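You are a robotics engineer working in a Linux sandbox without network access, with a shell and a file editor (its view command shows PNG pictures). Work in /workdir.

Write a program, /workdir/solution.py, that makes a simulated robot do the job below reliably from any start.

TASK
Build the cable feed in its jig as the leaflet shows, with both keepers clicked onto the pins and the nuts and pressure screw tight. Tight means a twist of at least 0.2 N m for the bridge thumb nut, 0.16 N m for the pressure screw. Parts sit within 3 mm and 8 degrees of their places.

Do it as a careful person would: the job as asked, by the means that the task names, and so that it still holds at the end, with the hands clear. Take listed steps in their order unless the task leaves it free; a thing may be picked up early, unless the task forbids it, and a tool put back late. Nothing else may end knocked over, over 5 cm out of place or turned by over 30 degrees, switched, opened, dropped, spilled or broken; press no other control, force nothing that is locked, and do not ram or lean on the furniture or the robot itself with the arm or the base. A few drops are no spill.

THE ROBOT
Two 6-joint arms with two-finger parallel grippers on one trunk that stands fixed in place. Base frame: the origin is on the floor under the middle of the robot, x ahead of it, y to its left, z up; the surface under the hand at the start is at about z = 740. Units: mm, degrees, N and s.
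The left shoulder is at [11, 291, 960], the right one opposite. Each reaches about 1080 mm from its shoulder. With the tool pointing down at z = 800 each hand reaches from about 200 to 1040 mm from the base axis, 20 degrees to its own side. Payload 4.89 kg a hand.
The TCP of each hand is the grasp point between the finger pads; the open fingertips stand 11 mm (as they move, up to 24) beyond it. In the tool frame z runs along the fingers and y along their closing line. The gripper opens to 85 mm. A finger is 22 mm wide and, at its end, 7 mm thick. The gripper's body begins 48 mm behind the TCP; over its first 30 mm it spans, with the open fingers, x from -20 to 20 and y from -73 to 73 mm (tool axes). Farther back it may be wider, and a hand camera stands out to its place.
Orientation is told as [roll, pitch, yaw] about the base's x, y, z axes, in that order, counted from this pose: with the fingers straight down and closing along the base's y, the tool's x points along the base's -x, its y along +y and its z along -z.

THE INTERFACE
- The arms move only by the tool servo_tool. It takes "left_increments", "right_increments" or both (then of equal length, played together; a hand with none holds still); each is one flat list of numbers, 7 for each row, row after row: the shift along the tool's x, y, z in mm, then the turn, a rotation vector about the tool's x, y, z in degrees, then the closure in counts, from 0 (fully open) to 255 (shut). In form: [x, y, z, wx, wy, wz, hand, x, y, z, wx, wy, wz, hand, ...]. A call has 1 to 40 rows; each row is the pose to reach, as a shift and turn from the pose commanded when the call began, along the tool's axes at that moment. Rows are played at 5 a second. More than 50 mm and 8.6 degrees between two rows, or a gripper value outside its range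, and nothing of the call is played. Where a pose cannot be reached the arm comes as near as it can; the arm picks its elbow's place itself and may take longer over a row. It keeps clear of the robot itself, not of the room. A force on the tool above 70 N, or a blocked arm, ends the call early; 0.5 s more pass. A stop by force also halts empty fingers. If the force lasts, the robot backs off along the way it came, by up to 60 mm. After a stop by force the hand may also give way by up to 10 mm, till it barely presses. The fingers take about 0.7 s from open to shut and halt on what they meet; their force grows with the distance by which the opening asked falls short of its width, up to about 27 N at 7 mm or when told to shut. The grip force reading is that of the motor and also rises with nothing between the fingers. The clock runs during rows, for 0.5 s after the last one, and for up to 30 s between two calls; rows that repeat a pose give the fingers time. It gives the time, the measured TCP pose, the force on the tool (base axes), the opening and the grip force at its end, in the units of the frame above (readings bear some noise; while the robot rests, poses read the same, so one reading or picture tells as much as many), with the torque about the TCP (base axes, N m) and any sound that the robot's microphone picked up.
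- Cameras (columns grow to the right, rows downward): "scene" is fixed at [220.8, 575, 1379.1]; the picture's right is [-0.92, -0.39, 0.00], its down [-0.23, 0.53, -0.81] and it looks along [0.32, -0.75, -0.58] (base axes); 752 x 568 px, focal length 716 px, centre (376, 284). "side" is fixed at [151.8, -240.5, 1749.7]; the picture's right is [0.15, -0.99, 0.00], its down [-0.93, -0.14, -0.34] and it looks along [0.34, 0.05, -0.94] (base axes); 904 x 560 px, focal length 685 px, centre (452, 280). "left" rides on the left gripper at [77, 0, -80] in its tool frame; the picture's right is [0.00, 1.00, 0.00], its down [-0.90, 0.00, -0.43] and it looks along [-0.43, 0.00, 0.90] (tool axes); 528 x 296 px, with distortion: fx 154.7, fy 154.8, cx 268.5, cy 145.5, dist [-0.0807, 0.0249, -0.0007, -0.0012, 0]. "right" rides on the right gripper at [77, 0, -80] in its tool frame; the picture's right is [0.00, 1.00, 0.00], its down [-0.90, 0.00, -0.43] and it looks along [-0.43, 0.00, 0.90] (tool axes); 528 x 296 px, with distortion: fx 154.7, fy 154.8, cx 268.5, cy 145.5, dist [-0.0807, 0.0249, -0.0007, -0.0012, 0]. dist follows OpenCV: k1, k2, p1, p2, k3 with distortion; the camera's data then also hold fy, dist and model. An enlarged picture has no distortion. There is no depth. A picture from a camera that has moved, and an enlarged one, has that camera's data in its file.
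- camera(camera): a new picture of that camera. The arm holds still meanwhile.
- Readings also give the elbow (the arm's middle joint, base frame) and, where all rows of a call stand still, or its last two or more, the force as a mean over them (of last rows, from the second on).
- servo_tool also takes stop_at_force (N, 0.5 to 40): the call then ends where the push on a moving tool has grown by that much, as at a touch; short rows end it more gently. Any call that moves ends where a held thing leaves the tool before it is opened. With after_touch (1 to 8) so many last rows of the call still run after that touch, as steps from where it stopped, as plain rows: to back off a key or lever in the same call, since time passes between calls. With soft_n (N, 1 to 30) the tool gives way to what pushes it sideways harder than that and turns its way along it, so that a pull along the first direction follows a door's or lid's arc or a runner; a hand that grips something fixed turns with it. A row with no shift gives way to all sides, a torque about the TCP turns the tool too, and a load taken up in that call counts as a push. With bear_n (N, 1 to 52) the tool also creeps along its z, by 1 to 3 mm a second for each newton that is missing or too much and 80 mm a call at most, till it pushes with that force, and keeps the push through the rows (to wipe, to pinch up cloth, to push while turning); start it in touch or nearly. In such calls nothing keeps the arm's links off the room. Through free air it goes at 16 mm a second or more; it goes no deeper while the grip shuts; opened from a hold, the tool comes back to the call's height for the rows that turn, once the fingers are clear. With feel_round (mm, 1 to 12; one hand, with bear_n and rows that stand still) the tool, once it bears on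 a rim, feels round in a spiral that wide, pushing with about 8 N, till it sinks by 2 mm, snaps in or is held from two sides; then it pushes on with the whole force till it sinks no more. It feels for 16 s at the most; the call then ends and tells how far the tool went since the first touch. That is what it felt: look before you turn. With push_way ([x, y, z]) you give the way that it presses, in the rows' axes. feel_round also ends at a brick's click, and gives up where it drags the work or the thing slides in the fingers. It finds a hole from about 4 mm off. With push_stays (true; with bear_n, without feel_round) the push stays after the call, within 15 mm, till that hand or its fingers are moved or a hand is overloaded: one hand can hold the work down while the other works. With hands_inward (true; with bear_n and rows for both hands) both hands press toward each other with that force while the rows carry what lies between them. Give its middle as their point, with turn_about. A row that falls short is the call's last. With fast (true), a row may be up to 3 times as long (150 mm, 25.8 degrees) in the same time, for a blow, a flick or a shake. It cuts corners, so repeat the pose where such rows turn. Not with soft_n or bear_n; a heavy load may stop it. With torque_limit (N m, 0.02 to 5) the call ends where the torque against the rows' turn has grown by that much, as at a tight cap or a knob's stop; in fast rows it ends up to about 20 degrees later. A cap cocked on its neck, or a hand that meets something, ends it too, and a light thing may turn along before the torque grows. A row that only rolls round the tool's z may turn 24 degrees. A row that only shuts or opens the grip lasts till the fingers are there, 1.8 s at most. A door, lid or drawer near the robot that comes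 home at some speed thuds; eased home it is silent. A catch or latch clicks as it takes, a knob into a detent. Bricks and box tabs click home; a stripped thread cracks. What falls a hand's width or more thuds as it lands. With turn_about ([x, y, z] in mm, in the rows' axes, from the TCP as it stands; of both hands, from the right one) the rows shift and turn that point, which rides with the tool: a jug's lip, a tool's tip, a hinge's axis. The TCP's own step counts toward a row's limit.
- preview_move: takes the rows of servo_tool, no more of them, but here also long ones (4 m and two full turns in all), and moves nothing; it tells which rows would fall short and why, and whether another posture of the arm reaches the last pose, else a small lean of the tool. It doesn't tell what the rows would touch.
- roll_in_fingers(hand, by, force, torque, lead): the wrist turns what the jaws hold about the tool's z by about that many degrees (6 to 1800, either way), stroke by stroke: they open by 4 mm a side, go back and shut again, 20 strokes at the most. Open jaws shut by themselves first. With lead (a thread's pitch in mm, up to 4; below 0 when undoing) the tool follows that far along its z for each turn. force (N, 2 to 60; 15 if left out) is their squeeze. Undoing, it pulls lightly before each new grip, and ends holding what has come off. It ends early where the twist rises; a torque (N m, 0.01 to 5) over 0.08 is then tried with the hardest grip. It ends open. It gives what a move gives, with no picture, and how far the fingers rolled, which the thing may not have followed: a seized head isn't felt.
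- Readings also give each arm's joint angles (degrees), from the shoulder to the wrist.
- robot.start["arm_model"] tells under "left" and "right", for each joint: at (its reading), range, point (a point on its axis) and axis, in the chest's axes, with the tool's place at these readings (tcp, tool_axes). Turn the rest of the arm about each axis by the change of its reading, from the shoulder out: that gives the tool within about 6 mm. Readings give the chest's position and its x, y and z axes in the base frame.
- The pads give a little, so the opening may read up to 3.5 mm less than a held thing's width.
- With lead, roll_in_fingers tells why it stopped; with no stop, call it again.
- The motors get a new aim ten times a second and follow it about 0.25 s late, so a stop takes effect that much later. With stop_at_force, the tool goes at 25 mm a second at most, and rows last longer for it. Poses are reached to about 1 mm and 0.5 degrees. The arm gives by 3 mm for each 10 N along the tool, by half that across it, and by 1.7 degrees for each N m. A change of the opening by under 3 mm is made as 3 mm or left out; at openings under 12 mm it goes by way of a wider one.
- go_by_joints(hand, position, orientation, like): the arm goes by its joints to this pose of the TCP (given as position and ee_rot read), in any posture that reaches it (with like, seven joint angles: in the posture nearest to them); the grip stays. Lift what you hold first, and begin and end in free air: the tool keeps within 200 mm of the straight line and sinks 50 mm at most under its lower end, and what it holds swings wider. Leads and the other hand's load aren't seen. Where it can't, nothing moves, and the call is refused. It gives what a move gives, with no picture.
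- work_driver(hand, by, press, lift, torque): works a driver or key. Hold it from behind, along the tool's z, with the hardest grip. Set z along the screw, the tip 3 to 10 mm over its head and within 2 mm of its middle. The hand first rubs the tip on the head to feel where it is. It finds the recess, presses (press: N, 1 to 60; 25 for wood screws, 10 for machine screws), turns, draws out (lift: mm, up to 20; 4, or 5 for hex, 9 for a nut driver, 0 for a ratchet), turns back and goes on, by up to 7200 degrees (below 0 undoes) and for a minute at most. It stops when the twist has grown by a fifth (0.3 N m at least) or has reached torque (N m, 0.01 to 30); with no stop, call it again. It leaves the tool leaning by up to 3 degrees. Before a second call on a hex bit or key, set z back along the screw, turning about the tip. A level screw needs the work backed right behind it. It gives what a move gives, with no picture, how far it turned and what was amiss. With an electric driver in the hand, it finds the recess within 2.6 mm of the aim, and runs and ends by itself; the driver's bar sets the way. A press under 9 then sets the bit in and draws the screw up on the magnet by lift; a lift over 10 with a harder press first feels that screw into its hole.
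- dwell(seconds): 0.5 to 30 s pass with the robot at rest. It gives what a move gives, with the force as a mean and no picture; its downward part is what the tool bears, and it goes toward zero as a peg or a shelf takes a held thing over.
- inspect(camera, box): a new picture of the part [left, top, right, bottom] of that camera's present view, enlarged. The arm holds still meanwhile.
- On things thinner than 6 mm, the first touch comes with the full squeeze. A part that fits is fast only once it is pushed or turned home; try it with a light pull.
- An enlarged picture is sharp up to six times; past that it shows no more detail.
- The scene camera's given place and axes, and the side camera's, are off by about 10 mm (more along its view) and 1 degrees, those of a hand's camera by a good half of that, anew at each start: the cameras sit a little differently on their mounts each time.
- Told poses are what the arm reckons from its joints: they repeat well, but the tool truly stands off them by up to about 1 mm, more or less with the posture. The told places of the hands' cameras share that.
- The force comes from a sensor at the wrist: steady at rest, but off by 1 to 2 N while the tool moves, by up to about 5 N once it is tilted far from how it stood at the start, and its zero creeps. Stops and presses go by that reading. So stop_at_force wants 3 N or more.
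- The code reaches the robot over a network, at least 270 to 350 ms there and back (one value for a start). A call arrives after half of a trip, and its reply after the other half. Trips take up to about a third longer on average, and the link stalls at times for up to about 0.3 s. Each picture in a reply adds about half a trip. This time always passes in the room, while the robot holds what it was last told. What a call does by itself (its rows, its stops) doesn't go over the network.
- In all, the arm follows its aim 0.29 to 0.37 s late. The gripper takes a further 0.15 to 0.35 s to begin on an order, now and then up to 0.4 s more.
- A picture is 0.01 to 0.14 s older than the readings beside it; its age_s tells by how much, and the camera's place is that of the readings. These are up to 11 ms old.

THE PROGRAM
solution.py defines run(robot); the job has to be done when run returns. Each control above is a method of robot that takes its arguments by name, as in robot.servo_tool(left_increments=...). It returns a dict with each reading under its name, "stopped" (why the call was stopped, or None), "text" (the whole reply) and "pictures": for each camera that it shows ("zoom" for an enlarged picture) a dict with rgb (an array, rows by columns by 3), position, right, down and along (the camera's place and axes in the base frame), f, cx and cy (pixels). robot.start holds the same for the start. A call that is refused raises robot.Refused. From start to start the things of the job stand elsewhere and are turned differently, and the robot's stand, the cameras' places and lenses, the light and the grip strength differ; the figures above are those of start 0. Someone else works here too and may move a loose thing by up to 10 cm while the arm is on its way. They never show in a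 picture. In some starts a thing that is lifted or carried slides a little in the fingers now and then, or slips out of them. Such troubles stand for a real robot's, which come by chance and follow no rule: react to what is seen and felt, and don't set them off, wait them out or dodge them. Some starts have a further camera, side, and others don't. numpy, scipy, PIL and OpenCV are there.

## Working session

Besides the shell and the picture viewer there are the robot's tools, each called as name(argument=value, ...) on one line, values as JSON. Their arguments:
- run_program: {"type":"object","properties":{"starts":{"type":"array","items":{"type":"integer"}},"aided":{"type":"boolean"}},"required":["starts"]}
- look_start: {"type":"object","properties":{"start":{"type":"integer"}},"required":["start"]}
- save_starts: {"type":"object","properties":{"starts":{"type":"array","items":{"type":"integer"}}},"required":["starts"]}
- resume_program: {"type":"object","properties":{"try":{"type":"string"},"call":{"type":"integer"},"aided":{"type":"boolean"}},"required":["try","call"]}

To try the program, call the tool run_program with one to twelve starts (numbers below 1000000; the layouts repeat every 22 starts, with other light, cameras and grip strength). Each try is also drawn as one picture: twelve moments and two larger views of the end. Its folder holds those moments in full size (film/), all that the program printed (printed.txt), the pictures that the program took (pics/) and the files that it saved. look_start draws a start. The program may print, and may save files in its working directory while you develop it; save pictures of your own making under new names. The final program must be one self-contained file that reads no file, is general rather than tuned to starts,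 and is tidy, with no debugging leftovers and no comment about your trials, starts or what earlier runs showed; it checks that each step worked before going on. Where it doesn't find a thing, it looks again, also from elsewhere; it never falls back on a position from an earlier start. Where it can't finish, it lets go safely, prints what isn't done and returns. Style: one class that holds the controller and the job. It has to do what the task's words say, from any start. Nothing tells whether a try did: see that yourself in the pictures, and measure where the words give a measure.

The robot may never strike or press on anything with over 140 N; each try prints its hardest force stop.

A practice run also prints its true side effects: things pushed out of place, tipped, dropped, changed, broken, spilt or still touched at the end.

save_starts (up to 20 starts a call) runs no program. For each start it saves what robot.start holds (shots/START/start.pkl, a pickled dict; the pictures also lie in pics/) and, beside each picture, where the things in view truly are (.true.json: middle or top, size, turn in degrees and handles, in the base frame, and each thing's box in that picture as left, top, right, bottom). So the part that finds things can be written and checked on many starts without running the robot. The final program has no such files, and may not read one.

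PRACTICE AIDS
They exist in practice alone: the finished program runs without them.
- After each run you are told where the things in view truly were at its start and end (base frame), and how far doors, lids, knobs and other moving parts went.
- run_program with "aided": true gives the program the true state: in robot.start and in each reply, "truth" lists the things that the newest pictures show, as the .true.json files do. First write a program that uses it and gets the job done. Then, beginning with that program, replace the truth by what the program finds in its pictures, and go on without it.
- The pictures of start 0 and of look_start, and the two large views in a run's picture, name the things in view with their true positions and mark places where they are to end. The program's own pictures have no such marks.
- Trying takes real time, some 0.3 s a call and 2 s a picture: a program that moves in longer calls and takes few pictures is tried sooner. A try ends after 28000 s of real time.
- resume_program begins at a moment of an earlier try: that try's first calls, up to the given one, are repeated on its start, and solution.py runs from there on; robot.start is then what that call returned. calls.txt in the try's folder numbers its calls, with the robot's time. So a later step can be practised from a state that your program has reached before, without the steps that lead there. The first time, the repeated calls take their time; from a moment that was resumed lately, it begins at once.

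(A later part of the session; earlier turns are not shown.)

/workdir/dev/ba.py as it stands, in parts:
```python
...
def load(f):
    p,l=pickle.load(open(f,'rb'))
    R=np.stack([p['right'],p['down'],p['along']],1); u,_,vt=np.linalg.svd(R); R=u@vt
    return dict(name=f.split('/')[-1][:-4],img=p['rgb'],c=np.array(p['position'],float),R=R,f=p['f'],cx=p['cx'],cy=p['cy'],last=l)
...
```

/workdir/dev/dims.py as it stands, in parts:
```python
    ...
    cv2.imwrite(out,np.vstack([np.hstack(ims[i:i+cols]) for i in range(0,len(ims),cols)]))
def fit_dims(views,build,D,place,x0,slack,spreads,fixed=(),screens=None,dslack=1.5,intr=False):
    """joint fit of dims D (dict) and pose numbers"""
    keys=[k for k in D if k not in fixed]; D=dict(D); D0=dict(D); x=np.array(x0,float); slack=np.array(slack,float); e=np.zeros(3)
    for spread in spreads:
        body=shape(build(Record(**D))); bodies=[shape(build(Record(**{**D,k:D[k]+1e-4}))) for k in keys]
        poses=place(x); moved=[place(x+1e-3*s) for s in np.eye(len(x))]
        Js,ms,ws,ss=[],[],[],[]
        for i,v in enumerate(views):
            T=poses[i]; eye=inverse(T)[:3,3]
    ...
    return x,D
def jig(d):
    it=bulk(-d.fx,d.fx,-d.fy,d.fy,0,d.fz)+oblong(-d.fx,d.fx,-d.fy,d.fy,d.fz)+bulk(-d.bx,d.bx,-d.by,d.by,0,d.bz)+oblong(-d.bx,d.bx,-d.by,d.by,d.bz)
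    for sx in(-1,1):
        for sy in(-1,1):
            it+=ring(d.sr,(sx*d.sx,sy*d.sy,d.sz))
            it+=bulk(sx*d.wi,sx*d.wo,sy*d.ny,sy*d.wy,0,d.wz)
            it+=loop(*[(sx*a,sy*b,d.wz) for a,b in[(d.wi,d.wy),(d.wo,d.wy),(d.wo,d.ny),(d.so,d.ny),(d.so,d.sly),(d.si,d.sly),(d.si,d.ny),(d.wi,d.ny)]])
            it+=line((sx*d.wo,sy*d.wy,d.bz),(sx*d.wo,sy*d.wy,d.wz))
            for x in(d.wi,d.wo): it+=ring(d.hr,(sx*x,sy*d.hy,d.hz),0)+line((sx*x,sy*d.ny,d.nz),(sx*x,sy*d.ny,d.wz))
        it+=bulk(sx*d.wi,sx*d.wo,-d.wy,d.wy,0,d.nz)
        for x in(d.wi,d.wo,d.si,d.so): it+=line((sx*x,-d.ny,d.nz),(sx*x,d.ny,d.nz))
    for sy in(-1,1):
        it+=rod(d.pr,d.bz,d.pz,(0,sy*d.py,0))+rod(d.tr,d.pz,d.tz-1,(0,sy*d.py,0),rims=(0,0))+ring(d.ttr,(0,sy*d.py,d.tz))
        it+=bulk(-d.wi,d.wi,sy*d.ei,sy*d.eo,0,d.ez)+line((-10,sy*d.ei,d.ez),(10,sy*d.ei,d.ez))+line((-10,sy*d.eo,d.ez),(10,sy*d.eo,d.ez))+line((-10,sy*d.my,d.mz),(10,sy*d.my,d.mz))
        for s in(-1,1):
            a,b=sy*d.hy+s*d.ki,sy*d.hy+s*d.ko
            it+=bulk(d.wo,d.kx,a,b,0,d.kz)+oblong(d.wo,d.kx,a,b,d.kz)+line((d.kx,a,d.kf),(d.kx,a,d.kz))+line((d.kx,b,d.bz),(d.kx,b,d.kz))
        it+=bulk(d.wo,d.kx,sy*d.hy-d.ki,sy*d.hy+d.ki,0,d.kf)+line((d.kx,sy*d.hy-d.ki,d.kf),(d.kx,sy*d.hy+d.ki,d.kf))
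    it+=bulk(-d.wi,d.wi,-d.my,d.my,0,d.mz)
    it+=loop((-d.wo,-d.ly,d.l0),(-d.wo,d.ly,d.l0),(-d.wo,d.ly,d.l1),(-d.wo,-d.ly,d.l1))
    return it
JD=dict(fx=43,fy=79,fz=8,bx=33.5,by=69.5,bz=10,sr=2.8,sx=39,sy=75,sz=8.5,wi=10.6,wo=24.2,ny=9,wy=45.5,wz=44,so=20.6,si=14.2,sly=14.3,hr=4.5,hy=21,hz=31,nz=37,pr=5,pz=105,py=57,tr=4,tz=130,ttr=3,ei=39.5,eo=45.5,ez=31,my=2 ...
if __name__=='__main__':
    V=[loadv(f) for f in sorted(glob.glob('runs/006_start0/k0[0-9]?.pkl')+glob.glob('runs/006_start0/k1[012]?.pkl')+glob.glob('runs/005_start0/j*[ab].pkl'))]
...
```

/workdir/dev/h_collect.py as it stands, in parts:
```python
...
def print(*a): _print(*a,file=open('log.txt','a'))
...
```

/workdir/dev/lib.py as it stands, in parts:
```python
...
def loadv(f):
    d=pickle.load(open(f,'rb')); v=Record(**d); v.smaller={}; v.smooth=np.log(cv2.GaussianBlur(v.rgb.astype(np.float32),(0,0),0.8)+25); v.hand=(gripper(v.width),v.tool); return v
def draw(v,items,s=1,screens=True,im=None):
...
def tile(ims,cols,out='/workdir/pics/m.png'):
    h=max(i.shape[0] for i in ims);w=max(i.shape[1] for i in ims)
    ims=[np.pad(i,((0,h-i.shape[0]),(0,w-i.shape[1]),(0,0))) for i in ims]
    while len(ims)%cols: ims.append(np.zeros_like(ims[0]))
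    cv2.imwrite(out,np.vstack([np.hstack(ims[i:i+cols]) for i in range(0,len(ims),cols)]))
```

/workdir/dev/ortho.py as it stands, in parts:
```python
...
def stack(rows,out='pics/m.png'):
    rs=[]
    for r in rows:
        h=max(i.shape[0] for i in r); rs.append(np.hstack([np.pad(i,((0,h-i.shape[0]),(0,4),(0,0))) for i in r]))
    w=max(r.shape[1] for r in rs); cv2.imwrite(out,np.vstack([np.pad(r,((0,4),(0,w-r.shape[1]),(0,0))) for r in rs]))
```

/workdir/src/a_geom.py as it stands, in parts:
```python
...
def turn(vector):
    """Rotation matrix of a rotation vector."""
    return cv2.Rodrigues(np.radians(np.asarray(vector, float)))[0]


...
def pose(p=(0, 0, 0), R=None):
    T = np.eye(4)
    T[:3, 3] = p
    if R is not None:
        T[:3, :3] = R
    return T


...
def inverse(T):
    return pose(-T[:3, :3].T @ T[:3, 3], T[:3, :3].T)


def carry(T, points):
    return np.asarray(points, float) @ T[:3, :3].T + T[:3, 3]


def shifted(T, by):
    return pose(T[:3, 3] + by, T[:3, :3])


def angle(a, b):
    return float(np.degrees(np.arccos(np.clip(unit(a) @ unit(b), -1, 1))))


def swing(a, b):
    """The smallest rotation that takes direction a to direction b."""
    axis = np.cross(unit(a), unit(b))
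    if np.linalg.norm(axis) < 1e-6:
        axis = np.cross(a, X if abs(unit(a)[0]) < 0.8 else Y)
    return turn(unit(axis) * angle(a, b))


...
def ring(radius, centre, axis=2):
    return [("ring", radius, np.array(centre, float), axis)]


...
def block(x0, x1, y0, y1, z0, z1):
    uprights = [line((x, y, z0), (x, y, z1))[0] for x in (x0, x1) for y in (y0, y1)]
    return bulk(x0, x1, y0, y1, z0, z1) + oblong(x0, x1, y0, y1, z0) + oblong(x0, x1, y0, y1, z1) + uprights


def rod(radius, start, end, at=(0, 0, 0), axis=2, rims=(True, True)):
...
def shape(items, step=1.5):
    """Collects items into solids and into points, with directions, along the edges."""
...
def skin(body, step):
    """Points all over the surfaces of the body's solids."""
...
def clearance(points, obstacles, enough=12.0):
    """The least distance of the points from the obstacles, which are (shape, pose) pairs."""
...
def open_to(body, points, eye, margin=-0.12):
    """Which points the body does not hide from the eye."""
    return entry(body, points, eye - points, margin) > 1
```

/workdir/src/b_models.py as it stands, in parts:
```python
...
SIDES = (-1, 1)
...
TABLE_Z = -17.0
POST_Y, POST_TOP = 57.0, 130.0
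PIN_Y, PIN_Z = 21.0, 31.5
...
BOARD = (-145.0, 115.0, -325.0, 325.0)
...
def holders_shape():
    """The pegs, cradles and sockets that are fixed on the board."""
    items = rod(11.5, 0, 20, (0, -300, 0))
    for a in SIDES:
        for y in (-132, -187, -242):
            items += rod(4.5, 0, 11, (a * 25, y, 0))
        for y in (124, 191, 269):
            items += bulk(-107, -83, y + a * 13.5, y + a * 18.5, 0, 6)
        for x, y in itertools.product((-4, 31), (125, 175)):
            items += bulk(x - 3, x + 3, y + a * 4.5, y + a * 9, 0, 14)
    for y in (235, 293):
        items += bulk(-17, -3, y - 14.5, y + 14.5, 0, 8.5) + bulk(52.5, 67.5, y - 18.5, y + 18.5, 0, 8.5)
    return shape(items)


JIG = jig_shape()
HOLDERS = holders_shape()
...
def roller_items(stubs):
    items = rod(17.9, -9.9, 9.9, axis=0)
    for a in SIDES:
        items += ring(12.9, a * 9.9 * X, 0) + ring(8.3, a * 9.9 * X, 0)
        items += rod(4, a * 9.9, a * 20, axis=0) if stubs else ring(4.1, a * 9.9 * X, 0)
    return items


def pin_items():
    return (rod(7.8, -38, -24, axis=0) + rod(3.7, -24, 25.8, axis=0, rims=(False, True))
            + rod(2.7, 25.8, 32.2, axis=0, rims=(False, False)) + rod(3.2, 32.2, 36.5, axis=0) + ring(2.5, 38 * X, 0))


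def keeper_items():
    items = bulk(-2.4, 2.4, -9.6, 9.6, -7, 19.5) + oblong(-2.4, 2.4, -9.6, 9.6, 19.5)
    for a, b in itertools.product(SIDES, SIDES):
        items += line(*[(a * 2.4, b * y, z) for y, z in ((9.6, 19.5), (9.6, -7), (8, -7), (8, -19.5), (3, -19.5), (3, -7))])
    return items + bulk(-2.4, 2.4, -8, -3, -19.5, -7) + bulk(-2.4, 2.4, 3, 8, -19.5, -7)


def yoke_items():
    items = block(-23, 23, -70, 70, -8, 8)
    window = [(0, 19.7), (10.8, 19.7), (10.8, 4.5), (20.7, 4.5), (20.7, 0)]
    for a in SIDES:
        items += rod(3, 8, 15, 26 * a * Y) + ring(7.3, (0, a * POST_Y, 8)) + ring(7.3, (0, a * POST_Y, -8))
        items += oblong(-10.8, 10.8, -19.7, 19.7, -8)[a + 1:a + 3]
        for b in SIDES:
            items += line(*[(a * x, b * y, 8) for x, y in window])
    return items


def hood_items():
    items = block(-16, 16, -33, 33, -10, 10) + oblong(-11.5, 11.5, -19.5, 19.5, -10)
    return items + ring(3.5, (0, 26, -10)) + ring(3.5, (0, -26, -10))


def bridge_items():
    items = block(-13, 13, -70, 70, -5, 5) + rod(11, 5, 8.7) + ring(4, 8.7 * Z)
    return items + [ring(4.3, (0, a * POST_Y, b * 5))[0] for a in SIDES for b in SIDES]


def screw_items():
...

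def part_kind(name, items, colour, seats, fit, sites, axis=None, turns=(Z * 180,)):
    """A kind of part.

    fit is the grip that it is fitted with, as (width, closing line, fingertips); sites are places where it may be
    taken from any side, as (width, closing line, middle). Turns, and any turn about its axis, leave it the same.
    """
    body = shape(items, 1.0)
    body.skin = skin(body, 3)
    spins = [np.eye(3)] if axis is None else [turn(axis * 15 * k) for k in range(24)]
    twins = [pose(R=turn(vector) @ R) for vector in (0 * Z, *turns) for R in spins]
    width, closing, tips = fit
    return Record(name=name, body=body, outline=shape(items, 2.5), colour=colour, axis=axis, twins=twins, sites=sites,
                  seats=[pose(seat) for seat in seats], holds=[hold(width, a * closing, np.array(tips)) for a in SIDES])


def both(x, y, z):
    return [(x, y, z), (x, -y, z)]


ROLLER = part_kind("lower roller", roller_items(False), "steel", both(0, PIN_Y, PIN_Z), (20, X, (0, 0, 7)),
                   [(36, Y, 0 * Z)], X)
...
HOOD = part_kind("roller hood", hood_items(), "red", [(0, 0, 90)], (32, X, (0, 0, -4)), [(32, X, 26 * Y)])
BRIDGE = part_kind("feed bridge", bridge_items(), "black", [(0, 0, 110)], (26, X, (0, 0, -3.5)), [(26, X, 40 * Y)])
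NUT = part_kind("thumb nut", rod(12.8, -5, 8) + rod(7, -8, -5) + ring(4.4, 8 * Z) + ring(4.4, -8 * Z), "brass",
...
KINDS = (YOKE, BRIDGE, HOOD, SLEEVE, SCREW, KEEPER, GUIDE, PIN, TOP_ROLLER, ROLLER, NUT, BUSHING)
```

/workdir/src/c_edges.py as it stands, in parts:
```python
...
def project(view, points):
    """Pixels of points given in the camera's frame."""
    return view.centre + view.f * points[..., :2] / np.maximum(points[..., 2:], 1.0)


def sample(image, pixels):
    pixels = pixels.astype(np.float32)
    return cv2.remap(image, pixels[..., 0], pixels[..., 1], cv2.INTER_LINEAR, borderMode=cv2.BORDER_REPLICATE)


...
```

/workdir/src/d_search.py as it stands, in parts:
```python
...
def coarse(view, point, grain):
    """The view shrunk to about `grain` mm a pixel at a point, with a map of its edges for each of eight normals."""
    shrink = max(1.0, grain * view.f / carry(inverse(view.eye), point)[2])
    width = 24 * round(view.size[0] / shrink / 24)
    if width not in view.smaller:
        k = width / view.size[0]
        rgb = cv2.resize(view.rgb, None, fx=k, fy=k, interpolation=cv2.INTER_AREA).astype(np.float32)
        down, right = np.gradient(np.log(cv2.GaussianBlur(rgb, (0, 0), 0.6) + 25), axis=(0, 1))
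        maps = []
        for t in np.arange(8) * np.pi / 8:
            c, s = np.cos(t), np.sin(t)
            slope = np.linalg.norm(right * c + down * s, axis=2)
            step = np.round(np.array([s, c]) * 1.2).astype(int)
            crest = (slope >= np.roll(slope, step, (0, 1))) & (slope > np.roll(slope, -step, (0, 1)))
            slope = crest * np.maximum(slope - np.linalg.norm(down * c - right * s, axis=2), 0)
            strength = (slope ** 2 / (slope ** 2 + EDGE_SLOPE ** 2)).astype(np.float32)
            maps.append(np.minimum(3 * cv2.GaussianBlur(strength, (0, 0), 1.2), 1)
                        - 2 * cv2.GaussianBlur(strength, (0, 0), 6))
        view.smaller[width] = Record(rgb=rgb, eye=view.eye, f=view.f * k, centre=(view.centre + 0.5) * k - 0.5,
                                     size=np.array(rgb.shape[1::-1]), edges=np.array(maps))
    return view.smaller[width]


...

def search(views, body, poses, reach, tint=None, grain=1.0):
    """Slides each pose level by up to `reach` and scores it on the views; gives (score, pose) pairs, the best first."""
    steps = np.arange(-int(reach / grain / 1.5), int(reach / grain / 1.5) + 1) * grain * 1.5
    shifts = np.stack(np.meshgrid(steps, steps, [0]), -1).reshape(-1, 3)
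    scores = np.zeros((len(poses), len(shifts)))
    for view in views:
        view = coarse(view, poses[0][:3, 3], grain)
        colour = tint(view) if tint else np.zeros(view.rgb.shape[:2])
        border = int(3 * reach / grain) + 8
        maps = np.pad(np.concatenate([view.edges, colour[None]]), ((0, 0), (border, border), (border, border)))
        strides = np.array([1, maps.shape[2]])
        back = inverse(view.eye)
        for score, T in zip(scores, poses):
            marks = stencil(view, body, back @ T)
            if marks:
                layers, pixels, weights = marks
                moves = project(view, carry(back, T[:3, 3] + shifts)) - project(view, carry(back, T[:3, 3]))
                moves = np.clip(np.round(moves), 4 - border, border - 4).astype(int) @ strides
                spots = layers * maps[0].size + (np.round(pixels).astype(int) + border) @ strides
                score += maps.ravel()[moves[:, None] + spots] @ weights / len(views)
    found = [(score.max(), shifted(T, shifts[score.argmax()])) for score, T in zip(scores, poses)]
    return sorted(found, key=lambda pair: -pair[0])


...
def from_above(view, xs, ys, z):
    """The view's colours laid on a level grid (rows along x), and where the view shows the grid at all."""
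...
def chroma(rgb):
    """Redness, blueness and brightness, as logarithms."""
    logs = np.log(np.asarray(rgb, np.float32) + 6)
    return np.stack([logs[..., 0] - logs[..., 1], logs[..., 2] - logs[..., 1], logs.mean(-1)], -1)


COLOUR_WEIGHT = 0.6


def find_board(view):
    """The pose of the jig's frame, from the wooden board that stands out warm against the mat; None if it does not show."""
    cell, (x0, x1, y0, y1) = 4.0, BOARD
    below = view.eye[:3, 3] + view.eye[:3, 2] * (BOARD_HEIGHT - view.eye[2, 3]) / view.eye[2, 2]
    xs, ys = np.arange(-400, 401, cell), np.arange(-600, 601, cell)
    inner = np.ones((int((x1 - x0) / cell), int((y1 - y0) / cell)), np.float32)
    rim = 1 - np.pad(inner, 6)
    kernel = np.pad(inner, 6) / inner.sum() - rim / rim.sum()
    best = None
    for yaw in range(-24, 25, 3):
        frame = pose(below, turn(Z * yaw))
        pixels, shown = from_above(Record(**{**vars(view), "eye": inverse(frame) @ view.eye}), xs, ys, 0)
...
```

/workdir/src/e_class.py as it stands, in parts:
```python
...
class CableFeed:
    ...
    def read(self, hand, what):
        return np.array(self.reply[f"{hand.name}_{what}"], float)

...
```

View /workdir/pics/m.png

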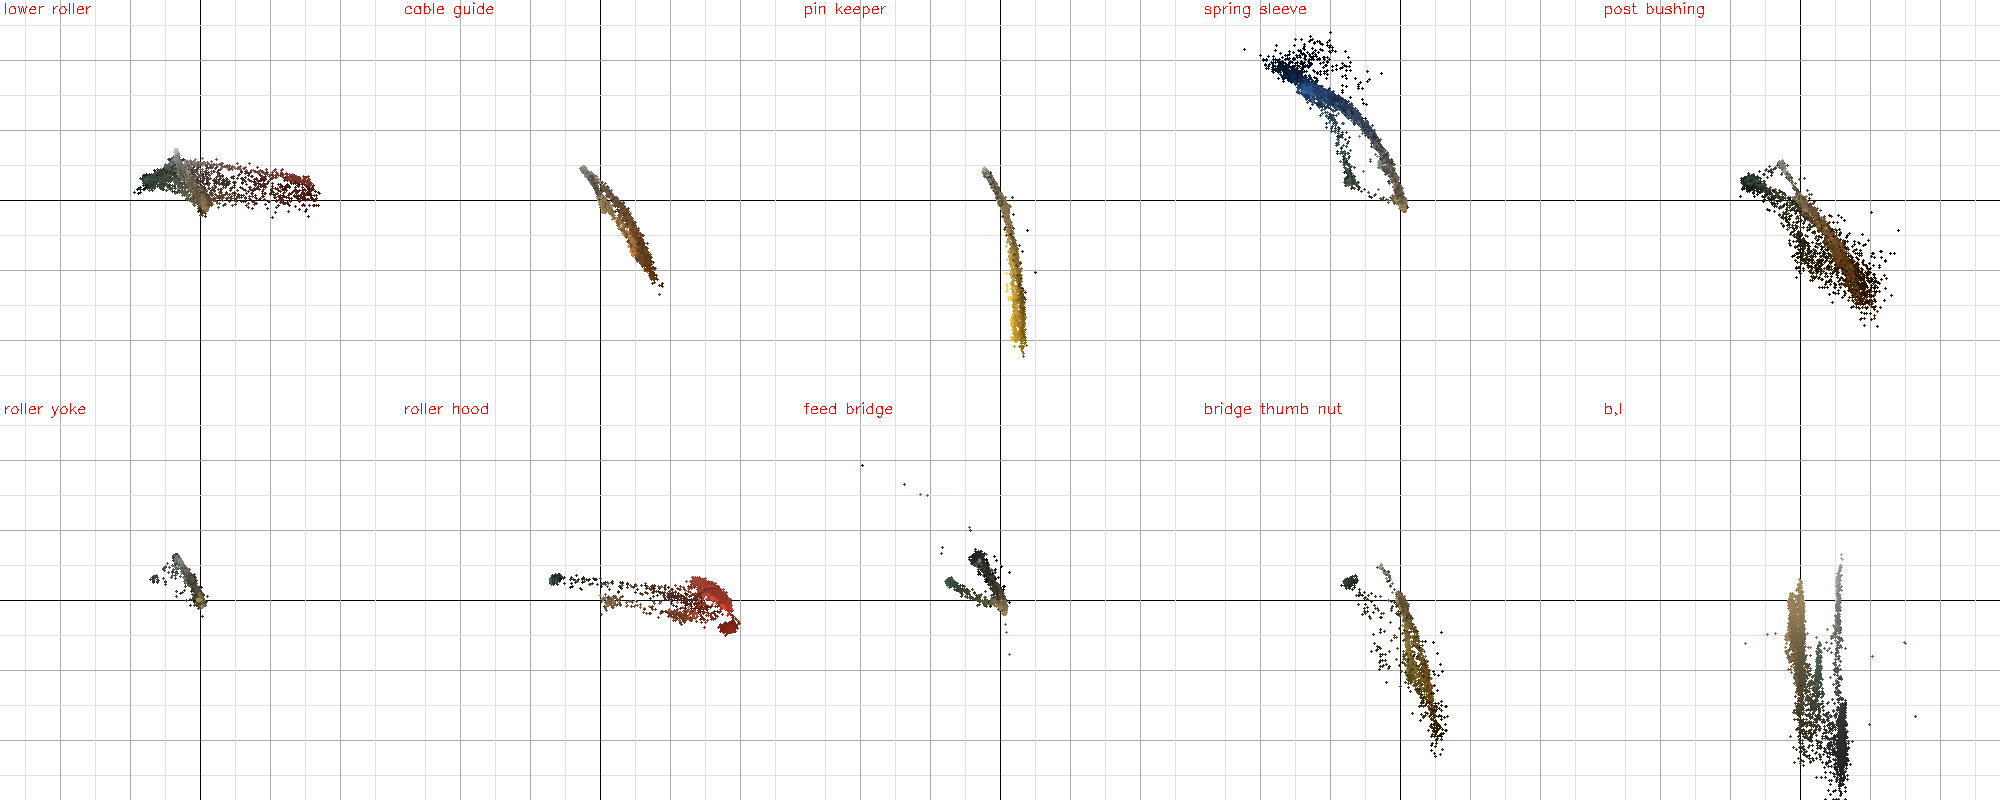

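```bash
cd /workdir && cat > dev/t3.py <<'E'
from lib import *
# board size, holders, leaflet lean
s=open('/workdir/dev/dims.py').read(); exec(s[s.index('def fit_dims'):s.index('def jig(d)')])
for st in (0,9):
    V=[loadv(f) for f in sorted(glob.glob(f'runs/011_start{st}/v*_survey.pkl')+glob.glob(f'runs/011_start{st}/v*_cal.pkl'))]
    pl=lambda x:[inverse(v.eye) for v in V]
    fit_dims(V,lambda d:block(d.a,d.b,d.c,d.d,-17,0),dict(a=-149,b=119,c=-327,d=327),pl,[0],[1],[3,2,1.5,1],dslack=5)
    fit_dims(V,lambda d:sum([rod(r,0,h,(x,y,0)) for x,r,h in((d.x0,d.r0,d.h0),(d.x1,d.r1,d.h1)) for y in(d.a,d.b,d.c)],[]),dict(x0=-30,x1=25,r0=4.3,r1=3.5,h0=12,h1=10,a=-132,b=-187,c=-242),pl,[0],[1],[3,2,1.5,1],dslack=3)
    V=[v for v in V if 'survey' in v.name][-2:]
    best=[]
    for lean in range(40,75,3):
      for x0 in range(150,240,4):
        for yaw in range(-12,13,3):
            T=pose((x0,-120,-17),turn(Z*yaw)@turn(-Y*lean)); g=carry(T,np.stack(np.broadcast_arrays(np.arange(10,90,2.)[:,None],np.arange(-90,60,2.),0),-1))
            a,b=[sample(v.smooth,project(v,carry(inverse(v.eye),g)))[...,1].ravel() for v in V]
            best.append((np.corrcoef(a,b)[0,1],lean,x0,yaw))
    print(sorted(b for b in best if b[0]==b[0])[-3:])
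E
python3 dev/t3.py 2>/dev/null
python3 - <<'E'
s=open('/workdir/src/b_models.py').read()
s=s.replace('''def part_kind(name, items, colour, seats, fit, sites, axis=None, turns=(Z * 180,)):''','''def part_kind(name, items, colours, rests, seats, fit, sites, axis=None, turns=(Z * 180,)):''')
s=s.replace('''    """A kind of part.

    fit is''','''    """A kind of part.

    Rests are its directions that may point up when it lies loose.
    fit is''')
s=s.replace('''colour=colour, axis=axis, twins=twins, sites=sites,
''','''colours=colours.split(), rests=rests,
                  axis=axis, twins=twins, sites=sites, radius=np.linalg.norm(body.skin, axis=1).max(),
''')
a=s.index('ROLLER = part_kind'); b=s.index('KINDS =')
s=s[:a]+'''ROLLER = part_kind("lower roller", roller_items(False), "grey red", (Z, X), both(0, PIN_Y, PIN_Z),
                   (20, X, (0, 0, 7)), [(36, Y, 0 * Z)], X)
PIN = part_kind("axle pin", pin_items(), "grey black", (Z, X), both(-1, PIN_Y, PIN_Z),
                (16, Y, (-36.5, 0, -6)), [(8, Y, 10 * X)], X, ())
KEEPER = part_kind("pin keeper", keeper_items(), "yellow", (Z, X, Y, -Z), both(27.8, PIN_Y, 39.8),
                   (19.2, Y, (0, 0, 7.5)), [(19.2, Y, -7 * Z), (5, X, -7 * Z)])
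SLEEVE = part_kind("spring sleeve", rod(9.9, -27, 27) + ring(5.4, 27 * Z) + ring(5.4, -27 * Z), "blue", (Z, X),
                   both(0, POST_Y, 37), (20, X, (0, 0, 15)), [(20, X, -13 * Z)], Z, (X * 180,))
GUIDE = part_kind("cable guide", guide_items(), "copper", (Z, X, Y), [(18, 0, 47), (-18, 0, 47)],
                  (27.6, Y, (0, 0, 6)), [(27.6, Y, -10 * Z), (6, X, -10 * Z)], turns=(Z * 180, X * 180, Y * 180))
YOKE = part_kind("roller yoke", yoke_items(), "grey", (Z, -Z, X), [(0, 0, 72)], (46, X, (0, 0, -4)), [(46, X, 40 * Y)])
TOP_ROLLER = part_kind("top roller", roller_items(True), "grey red", (Z, (14, 0, 10)), [(0, 0, 76)],
                       (20, X, (0, 0, 6)), [(36, Y, 0 * Z)], X)
BUSHING = part_kind("post bushing", bushing_items(), "copper", (Z, -Z, (15, 0, 4)), both(0, POST_Y, 77),
                    (22, X, (0, 0, 4)), [(13.4, X, -10 * Z)], Z, ())
HOOD = part_kind("roller hood", hood_items(), "red", (Z, -Z, X, Y), [(0, 0, 90)], (32, X, (0, 0, -4)), [(32, X, 26 * Y)])
BRIDGE = part_kind("feed bridge", bridge_items(), "black", (Z, -Z, X), [(0, 0, 110)],
                   (26, X, (0, 0, -3.5)), [(26, X, 40 * Y)])
NUT = part_kind("thumb nut", nut_items(), "yellow", (Z, -Z, X), both(0, POST_Y, 123),
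                (26, X, (0, 0, -3)), [(26, X, -8 * Z)], Z, ())
SCREW = part_kind("pressure screw", screw_items(), "black", (Z, -Z, (25, 0, 13)), [(0, 0, 131.7)],
                  (35, Y, (0, 0, -6)), [(8, X, -24 * Z)], turns=[Z * 60 * k for k in range(1, 6)])
'''+s[b:]
s=s.replace('''def yoke_items():''','''def guide_items():
    return block(-2.85, 2.85, -13.8, 13.8, -16.7, 16.7) + ring(8.6, 2.85 * X, 0) + ring(8.6, -2.85 * X, 0)


def bushing_items():
    return rod(10.9, 3, 12) + rod(6.7, -12, 3) + ring(5.2, 12 * Z) + ring(5.2, -12 * Z)


def nut_items():
    return rod(12.8, -5, 8) + rod(7, -8, -5) + ring(4.4, 8 * Z) + ring(4.4, -8 * Z)


def yoke_items():''')
open('/workdir/src/b_models.py','w').write(s)

s=open('/workdir/src/d_search.py').read()
s=s.replace('''size=np.array(rgb.shape[1::-1]), edges=np.array(maps))''','''size=np.array(rgb.shape[1::-1]), edges=np.array(maps),
                                     colours=colour_names(rgb, view.wood))''')
s=s.replace("def search(views, body, poses, reach, tint=None, grain=1.0):","def search(views, body, poses, reach, colours=(), grain=1.0):")
s=s.replace("        colour = tint(view) if tint else np.zeros(view.rgb.shape[:2])\n","        colour = np.isin(view.colours, colours)\n")
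s=s.replace("colour[None]]), ((0, 0)","colour[None]], dtype=np.float32), ((0, 0)")
s=s.replace('''COLOUR_WEIGHT = 0.6
''','''COLOUR_WEIGHT = 0.6
SHADES = {"wood": [(0, 0), (0.05, -0.08), (0.1, -0.14)], "mat": [(-0.35, 0.13), (-0.27, 0.08), (-0.16, 0.02)],
          "grey": [(-0.17, 0.3), (-0.1, 0.2)], "red": [(0.8, 0.05), (0.4, 0.15), (0.9, -0.2)],
          "copper": [(0.25, -0.3), (0.35, -0.5), (0.48, -0.65)], "blue": [(-0.7, 0.85), (-0.4, 0.65)],
          "yellow": [(0.05, -0.38), (0.13, -0.6), (0.22, -0.9)]}


def colour_names(rgb, wood):
    """The name of each pixel's colour, judged against the board's wood."""
    colours = chroma(cv2.GaussianBlur(rgb, (0, 0), 0.6)) - wood
    names, shades = zip(*[(name, shade) for name, listed in SHADES.items() for shade in listed])
    named = np.array(names)[((colours[..., None, :2] - np.float32(shades)) ** 2).sum(-1).argmin(-1)]
    return np.where((named == "grey") & (colours[..., 2] < -0.7), "black", named)
''')
open('/workdir/src/d_search.py','w').write(s)
E
cat > src/d_spot.py <<'E'


# ---------------------------------------------------------------- recognising loose parts

def ground(x, y):
    """The height of the board or the table."""
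    return np.where((x > BOARD[0]) & (x < BOARD[1]) & (y > BOARD[2]) & (y < BOARD[3]), 0.0, TABLE_Z)


def alike(kind, A, B):
    """The angle between two poses of a part, but for the turns that leave it the same."""
    relative = A[:3, :3].T @ B[:3, :3]
    twins = np.array(kind.twins)[:, :3, :3]
    if kind.axis is None:
        return np.degrees(np.arccos(np.clip((np.einsum("nij,ij->n", twins, relative).max() - 1) / 2, -1, 1)))
    return np.degrees(np.arccos(np.clip((twins @ kind.axis @ (relative @ kind.axis)).max(), -1, 1)))


def resting_poses(kind):
    """The ways in which a part can lie on a level surface at the origin."""
    if not hasattr(kind, "lying"):
        kind.lying, step = [], 180 / np.ceil(kind.radius / 1.9)
        for up, yaw in itertools.product(kind.rests, np.arange(0, 360, step)):
            T = pose(R=turn(Z * yaw) @ swing(up, Z))
            if all(alike(kind, T, other) > 0.4 * step for other in kind.lying):
                kind.lying.append(shifted(T, -Z * carry(T, kind.body.skin)[:, 2].min()))
    return kind.lying


def climb(views, kind, score, T, grain):
    """Tilts, turns and lifts a pose for as long as that makes it score better."""
    twist = min(12, 300 / kind.radius)
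    for _ in range(6):
        tries = [pose(T[:3, 3], turn(a * axis) @ T[:3, :3]) for axis in (X * 9, Y * 9, Z * twist / 2) for a in SIDES]
        tries += [shifted(T, a * Z * rise) for a in SIDES for rise in (3, 8)]
        better, moved = search(views, kind.outline, tries, 4 * grain, kind.colours, grain)[0]
        if better < score + 0.005:
            break
        score, T = better, moved
    return score, T


def recognise(views, kind, spot, reach, grain, keep=3):
    """The likeliest poses of a part that lies near a spot, as (score, pose) pairs with the best first."""
    around = kind.radius * np.array([[1, -1, 0, 0], [0, 0, 1, -1]])
    levels = set(ground(spot[0] + around[0], spot[1] + around[1])) | {float(ground(*spot[:2]))}
    if len(spot) > 2:
        levels = {round(max(spot[2] - 10, 0))} | levels if spot[2] > 25 else levels
    poses = [shifted(T, (*spot[:2], level)) for level in levels for T in resting_poses(kind)]
    leads = []
    for score, T in search(views, kind.outline, poses, reach, kind.colours, grain):
        if len(leads) < keep and all(alike(kind, T, other) > 25 for _, other in leads):
            leads.append((score, T))
    if leads[0][0] > 0.35:
        leads = [climb(views, kind, score, T, grain) for score, T in leads]
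    return sorted(leads, key=lambda pair: -pair[0])


def silhouette(view, body, T):
    """The pixels of a view that a body covers."""
    mask = np.zeros(view.size[::-1], np.uint8)
    boxes = list(zip(body.low, body.high))
    for radius, centre, axis, half in body.rods:
        boxes.append([centre + a * np.where(np.eye(3)[axis], half, 0.9 * radius) for a in SIDES])
    for low, high in boxes:
        corners = carry(inverse(view.eye) @ T, list(itertools.product(*zip(low, high))))
        if corners[:, 2].min() > 10:
            cv2.fillConvexPoly(mask, cv2.convexHull(np.round(project(view, corners)).astype(np.int32)), 1)
    return mask


def disc(size):
    return cv2.getStructuringElement(cv2.MORPH_ELLIPSE, (int(size) | 1, int(size) | 1))


CELL = 3.0
GRID_X, GRID_Y = np.arange(-270, 301, CELL), np.arange(-480, 481, CELL)


class_free = None


def mark_known(view, known):
    """Notes in a survey view which pixels are hidden, which show large things, and which may show loose parts."""
    small = coarse(view, view.point, 1.0)
    grain = carry(inverse(view.eye), view.point)[2] / small.f
    small.hidden = cv2.dilate(silhouette(small, *view.hand), disc(5))
    explained = cv2.dilate(np.max([silhouette(small, *thing) for thing in known], 0), disc(3))
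    things = (~np.isin(small.colours, ("wood", "mat"))).astype(np.uint8)
    things = cv2.morphologyEx(things, cv2.MORPH_CLOSE, disc(4 / grain)) & ~explained & ~small.hidden
    small.large = cv2.morphologyEx(things, cv2.MORPH_OPEN, disc(60 / grain))
    small.free = (explained | small.hidden | cv2.dilate(small.large, disc(7 / grain))) == 0
    return small


def gather(views, masks, height):
    """The mean of the views' masks on the grid, at a height over the ground."""
    total, count = 0, 0
    for view, mask in zip(views, masks):
        pixels, shown = from_above(view, GRID_X, GRID_Y, ground(GRID_X[:, None], GRID_Y) + height)
        shown &= sample(view.hidden, pixels) == 0
        total, count = total + shown * sample(mask.astype(np.float32), pixels), count + shown
    return total / np.maximum(count, 1)


def leads_for(views, kind, most=6):
    """Spots where the views show patches of a part's colour that nothing else explains."""
    masks = [np.isin(view.colours, kind.colours) & view.free for view in views]
    heat = cv2.GaussianBlur(gather(views, masks, 12).astype(np.float32), (0, 0), 0.35 * kind.radius / CELL)
    peaks = np.argwhere((heat == cv2.dilate(heat, disc(1.2 * kind.radius / CELL))) & (heat > 0.08))
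    peaks = peaks[np.argsort(-heat[tuple(peaks.T)])[:most]]
    return [np.array([GRID_X[i], GRID_Y[j]]) for i, j in peaks]


def best_views(views, spot, radius):
    """The three views that show a spot most directly."""
    def awkwardness(view):
        point = np.array([*spot, 10.0])
        ahead = carry(inverse(view.eye), point)
        pixel, room = project(view, ahead), min(radius, 30) * view.f / ahead[2]
        inside = (pixel > room).all() and (pixel < view.size - room).all()
        back = inverse(view.hand[1])
        clear = open_to(view.hand[0], carry(back, [point]), carry(back, view.eye[:3, 3]), 2)[0]
        return angle(view.eye[:3, 3] - point, Z) + 100 * (not (inside and clear))

    ranked = sorted(views, key=awkwardness)
    return ranked[:1] + [view for view in ranked[1:3] if awkwardness(view) < 100]


def take_stock(views, wanted, known):
    """Finds loose parts in survey views; wanted lists their kinds, known the (shape, pose) of all else."""
    smalls = [mark_known(view, known) for view in views]
    parts = []
    for kind in KINDS:
        count = sum(other is kind for other in wanted)
        rivals = [other for other in KINDS if other is not kind and other.colours == kind.colours
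                  and 0.6 < other.radius / kind.radius < 1.6 and any(other is w for w in wanted)
                  and sum(p.kind is other for p in parts) < len(other.seats)]
        finds = []
        for spot in leads_for(smalls, kind, count + 3) if count else ():
            near = best_views(views, spot, kind.radius)
            score, T = recognise(near, kind, spot, 8 + 0.25 * kind.radius, 1.2, 2)[0]
            rival = max([recognise(near, other, spot, 12, 1.2, 1)[0][0] for other in rivals], default=0)
            finds.append(Record(kind=kind, pose=T, score=score, lead=score + min(score - rival, 0.05) * 3))
        for find in sorted(finds, key=lambda find: -find.lead):
            print("   ", kind.name, find.pose[:3, 3].round(), round(find.score, 2), round(find.lead, 2)) if VERBOSE else 0  # DEV
            apart = clearance(carry(find.pose, kind.body.skin[::5]), [(p.kind.body, p.pose) for p in parts]) > -4
            if count and apart and find.score > 0.55:
                parts.append(find)
                count -= 1
                for small in smalls:
                    small.free &= cv2.dilate(silhouette(small, kind.body, find.pose), disc(5)) == 0
    return parts
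VERBOSE = False  # DEV
E
sed -i '/^class_free = None/,+2d' src/d_spot.py
cat > dev/t_survey.py <<'E'
from lib import *
import lib
ALL=[k for k in KINDS for _ in k.seats]
def truth(s):
    T=pickle.load(open(f'runs/011_start{s}/truth.pkl','rb')); b=[t for t in T if t['name']=='feed bridge'][0]['centre']
    J=np.array([b[0]-85,b[1]+185,757.]); return [(t['name'].replace('bridge thumb','thumb'),t['centre']-J,t) for t in T]
if __name__=='__main__':
  lib.VERBOSE=len(sys.argv)==2
  for s in sys.argv[1:]:
    V=[loadv(f) for f in sorted(glob.glob(f'runs/011_start{s}/v*_survey.pkl'))]
    t0=time.process_time(); P=take_stock(V,ALL,[(JIG,np.eye(4)),(HOLDERS,np.eye(4))])
    bad=[]
    for n,c,t in truth(s):
        d=min([np.linalg.norm(carry(p.pose,p.kind.body.bounds.mean(0))-c) for p in P if p.kind.name==n],default=99)
        if d>3.5: bad.append((n,c.round(),round(d)))
    print(s,len(P),f'{time.process_time()-t0:.0f}s','min',min((round(p.score,2),p.kind.name) for p in P),bad,flush=True)
    if lib.VERBOSE: tile([draw(v,[(p.kind.outline,p.pose) for p in P]) for v in V],3)
E
export OMP_NUM_THREADS=1 OPENBLAS_NUM_THREADS=1; python3 dev/t_survey.py 0 | awk '{printf "%s;", $0} END {print ""}' | sed 's/  */ /g'
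```

```text
a=-149.94 b=119.98 c=-329.83? d=329.65 intr [-0.  0.  0.] found 0.59 rms 0.655
x0=-31.81? x1=24.91? r0=4.40? r1=4.34? h0=12.24? h1=10.50? a=-130.75? b=-186.00? c=-241.48? intr [ 0. -0.  0.] found 0.32 rms 1.054
[(np.float64(0.7918181836129439), 40, 150, 9), (np.float64(0.7937805137206008), 40, 150, 6), (np.float64(0.7950654025229932), 40, 150, 3)]
a=-150.31 b=119.51 c=-329.95 d=330.05 intr [ 0. -0. -0.] found 0.66 rms 0.606
x0=-32.52? x1=24.81? r0=4.50? r1=3.90? h0=10.79? h1=10.70? a=-129.99? b=-185.63? c=-240.35? intr [ 0. -0.  0.] found 0.3 rms 0.95
[(np.float64(0.8821990380950183), 40, 150, -3), (np.float64(0.8849177145690583), 40, 154, -3), (np.float64(0.8892245244387603), 40, 154, -6)]
 roller yoke [-128. -120. 8.] 1.0 1.15; roller yoke [-128. -120. 8.] 0.98 1.13; roller yoke [ 192. -129. 9.] 0.68 0.83; roller yoke [ 235. -236. -8.] 0.59 0.74; feed bridge [ 85. -185. 11.] 1.13 1.28; feed bridge [ 268. -314. 2.] 0.51 0.66; feed bridge [ 30. -334. 13.] 0.25 0.4; roller hood [-102. -346. 5.] 1.15 1.3; roller hood [307. 436. -1.] 0.73 0.88; roller hood [ 251. -231. 2.] 0.54 0.69; roller hood [ 95. 170. 16.] 0.28 0.43; spring sleeve [ 88. -56. 27.] 1.21 1.36; spring sleeve [ 6. -103. 27.] 1.18 1.33; spring sleeve [ 176. -473. -29.] 0.85 1.0; spring sleeve [ 230. -437. -7.] 0.82 0.97; spring sleeve [ 248. -235. -7.] 0.55 0.7; pressure screw [ 244. -308. 27.] 0.67 0.82; pressure screw [-242. -196. 4.] 0.56 0.71; pressure screw [-18. 172. 7.] 0.27 0.42; pressure screw [ 4. -316. 4.] 0.22 0.37; pin keeper [-10. 235. 20.] 0.93 1.08; pin keeper [ -9. 292. 20.] 0.89 1.04; pin keeper [ 178. -200. -15.] 0.34 0.01; pin keeper [ 40. -328. 20.] 0.61 -1.02; pin keeper [ -47. -358. -8.] 0.5 -1.34; cable guide [302. 413. -0.] 0.83 0.98; cable guide [285. 413. -0.] 0.75 0.9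; cable guide [216. 404. 2.] 0.56 0.67; cable guide [ 169. -205. -0.] 0.53 -0.89; cable guide [ 10. -250. 17.] 0.49 -1.48; axle pin [ 298. -245. -6.] 0.98 1.13; axle pin [ 286. -162. -9.] 0.77 0.92; axle pin [ 230. -321. -12.] 0.59 0.74; axle pin [ 248. -246. -1.] 0.56 0.71; axle pin [ 193. -124. -9.] 0.51 0.66; top roller [ 226. -265. 2.] 0.63 0.77; top roller [ 250. -229. 1.] 0.48 0.36; top roller [ 242. -341. -4.] 0.64 0.11; top roller [190. -93. -2.] 0.52 -0.11; lower roller [-180. 235. 1.] 0.94 1.09; lower roller [ 235. -329. -7.] 0.82 0.97; lower roller [ 209. -208. 1.] 0.79 0.94; lower roller [ 196. -102. -7.] 0.73 0.88; lower roller [ 260. -235. -18.] 0.52 0.67; thumb nut [ 49. -329. 8.] 1.16 1.31; thumb nut [ -42. -361. -9.] 1.1 1.25; thumb nut [ 174. -208. -10.] 0.51 0.66; thumb nut [ 280. -185. 12.] 0.51 0.66; post bushing [ 13. -244. 12.] 1.17 1.32; post bushing [ 173. -207. -5.] 0.98 1.13; post bushing [254. 412. -7.] 0.59 0.74; post bushing [241. 431. -7.] 0.42 0.57; post bushing [253. 413. -7.] 0.41 0.56;0 19 24s min (np.float64(0.63), 'top roller') [('lower roller', array([ 98., 173., 18.]), 285), ('axle pin', array([ 14., 125., 13.]), 395), ('cable guide', array([ 60., 235., 17.]), 288), ('axle pin', array([ 14., 175., 13.]), 433), ('cable guide', array([ 60., 293., 17.]), 256), ('top roller', array([101., 78., 18.]), 365), ('feed bridge', array([ 85., -185., 13.]), 4)];
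```

```bash
cd /workdir && sed -i 's/^BOARD = .*/BOARD = (-150.0, 120.0, -330.0, 330.0)/' src/b_models.py && python3 - <<'E'
s=open('/workdir/src/b_models.py').read()
s=s.replace('''        for y in (-132, -187, -242):
            items += rod(4.5, 0, 11, (a * 25, y, 0))''','''        for y in (-130, -185, -240):
            items += rod(4.5, 0, 11, (a * 28.5 - 3.5, y, 0))''').replace("rod(11.5, 0, 20, (0, -300, 0))","rod(11.5, 0, 20, (2, -300, 0))")
open('/workdir/src/b_models.py','w').write(s)
E
cat > dev/t4.py <<'E'
from lib import *
PAL=dict(wood=(120,180,220),mat=(60,120,60),grey=(200,200,200),black=(0,0,0),red=(0,0,255),copper=(0,90,200),blue=(255,0,0),yellow=(0,255,255))
V=[loadv(f) for f in sorted(glob.glob(f'runs/011_start{sys.argv[1]}/v*_survey.pkl'))]
ims=[]
for v in [V[0],V[2],V[6]]:
    s=mark_known(v,[(JIG,np.eye(4)),(HOLDERS,np.eye(4))]); im=np.zeros(s.rgb.shape,np.uint8)
    for k,c in PAL.items(): im[s.colours==k]=c
    ims+=[s.rgb[:,:,::-1].astype(np.uint8),im,np.dstack([s.hidden,s.large,s.free]).astype(np.uint8)*255]
tile(ims,3)
E
python3 dev/t4.py 0
```

```text
(no output)
```

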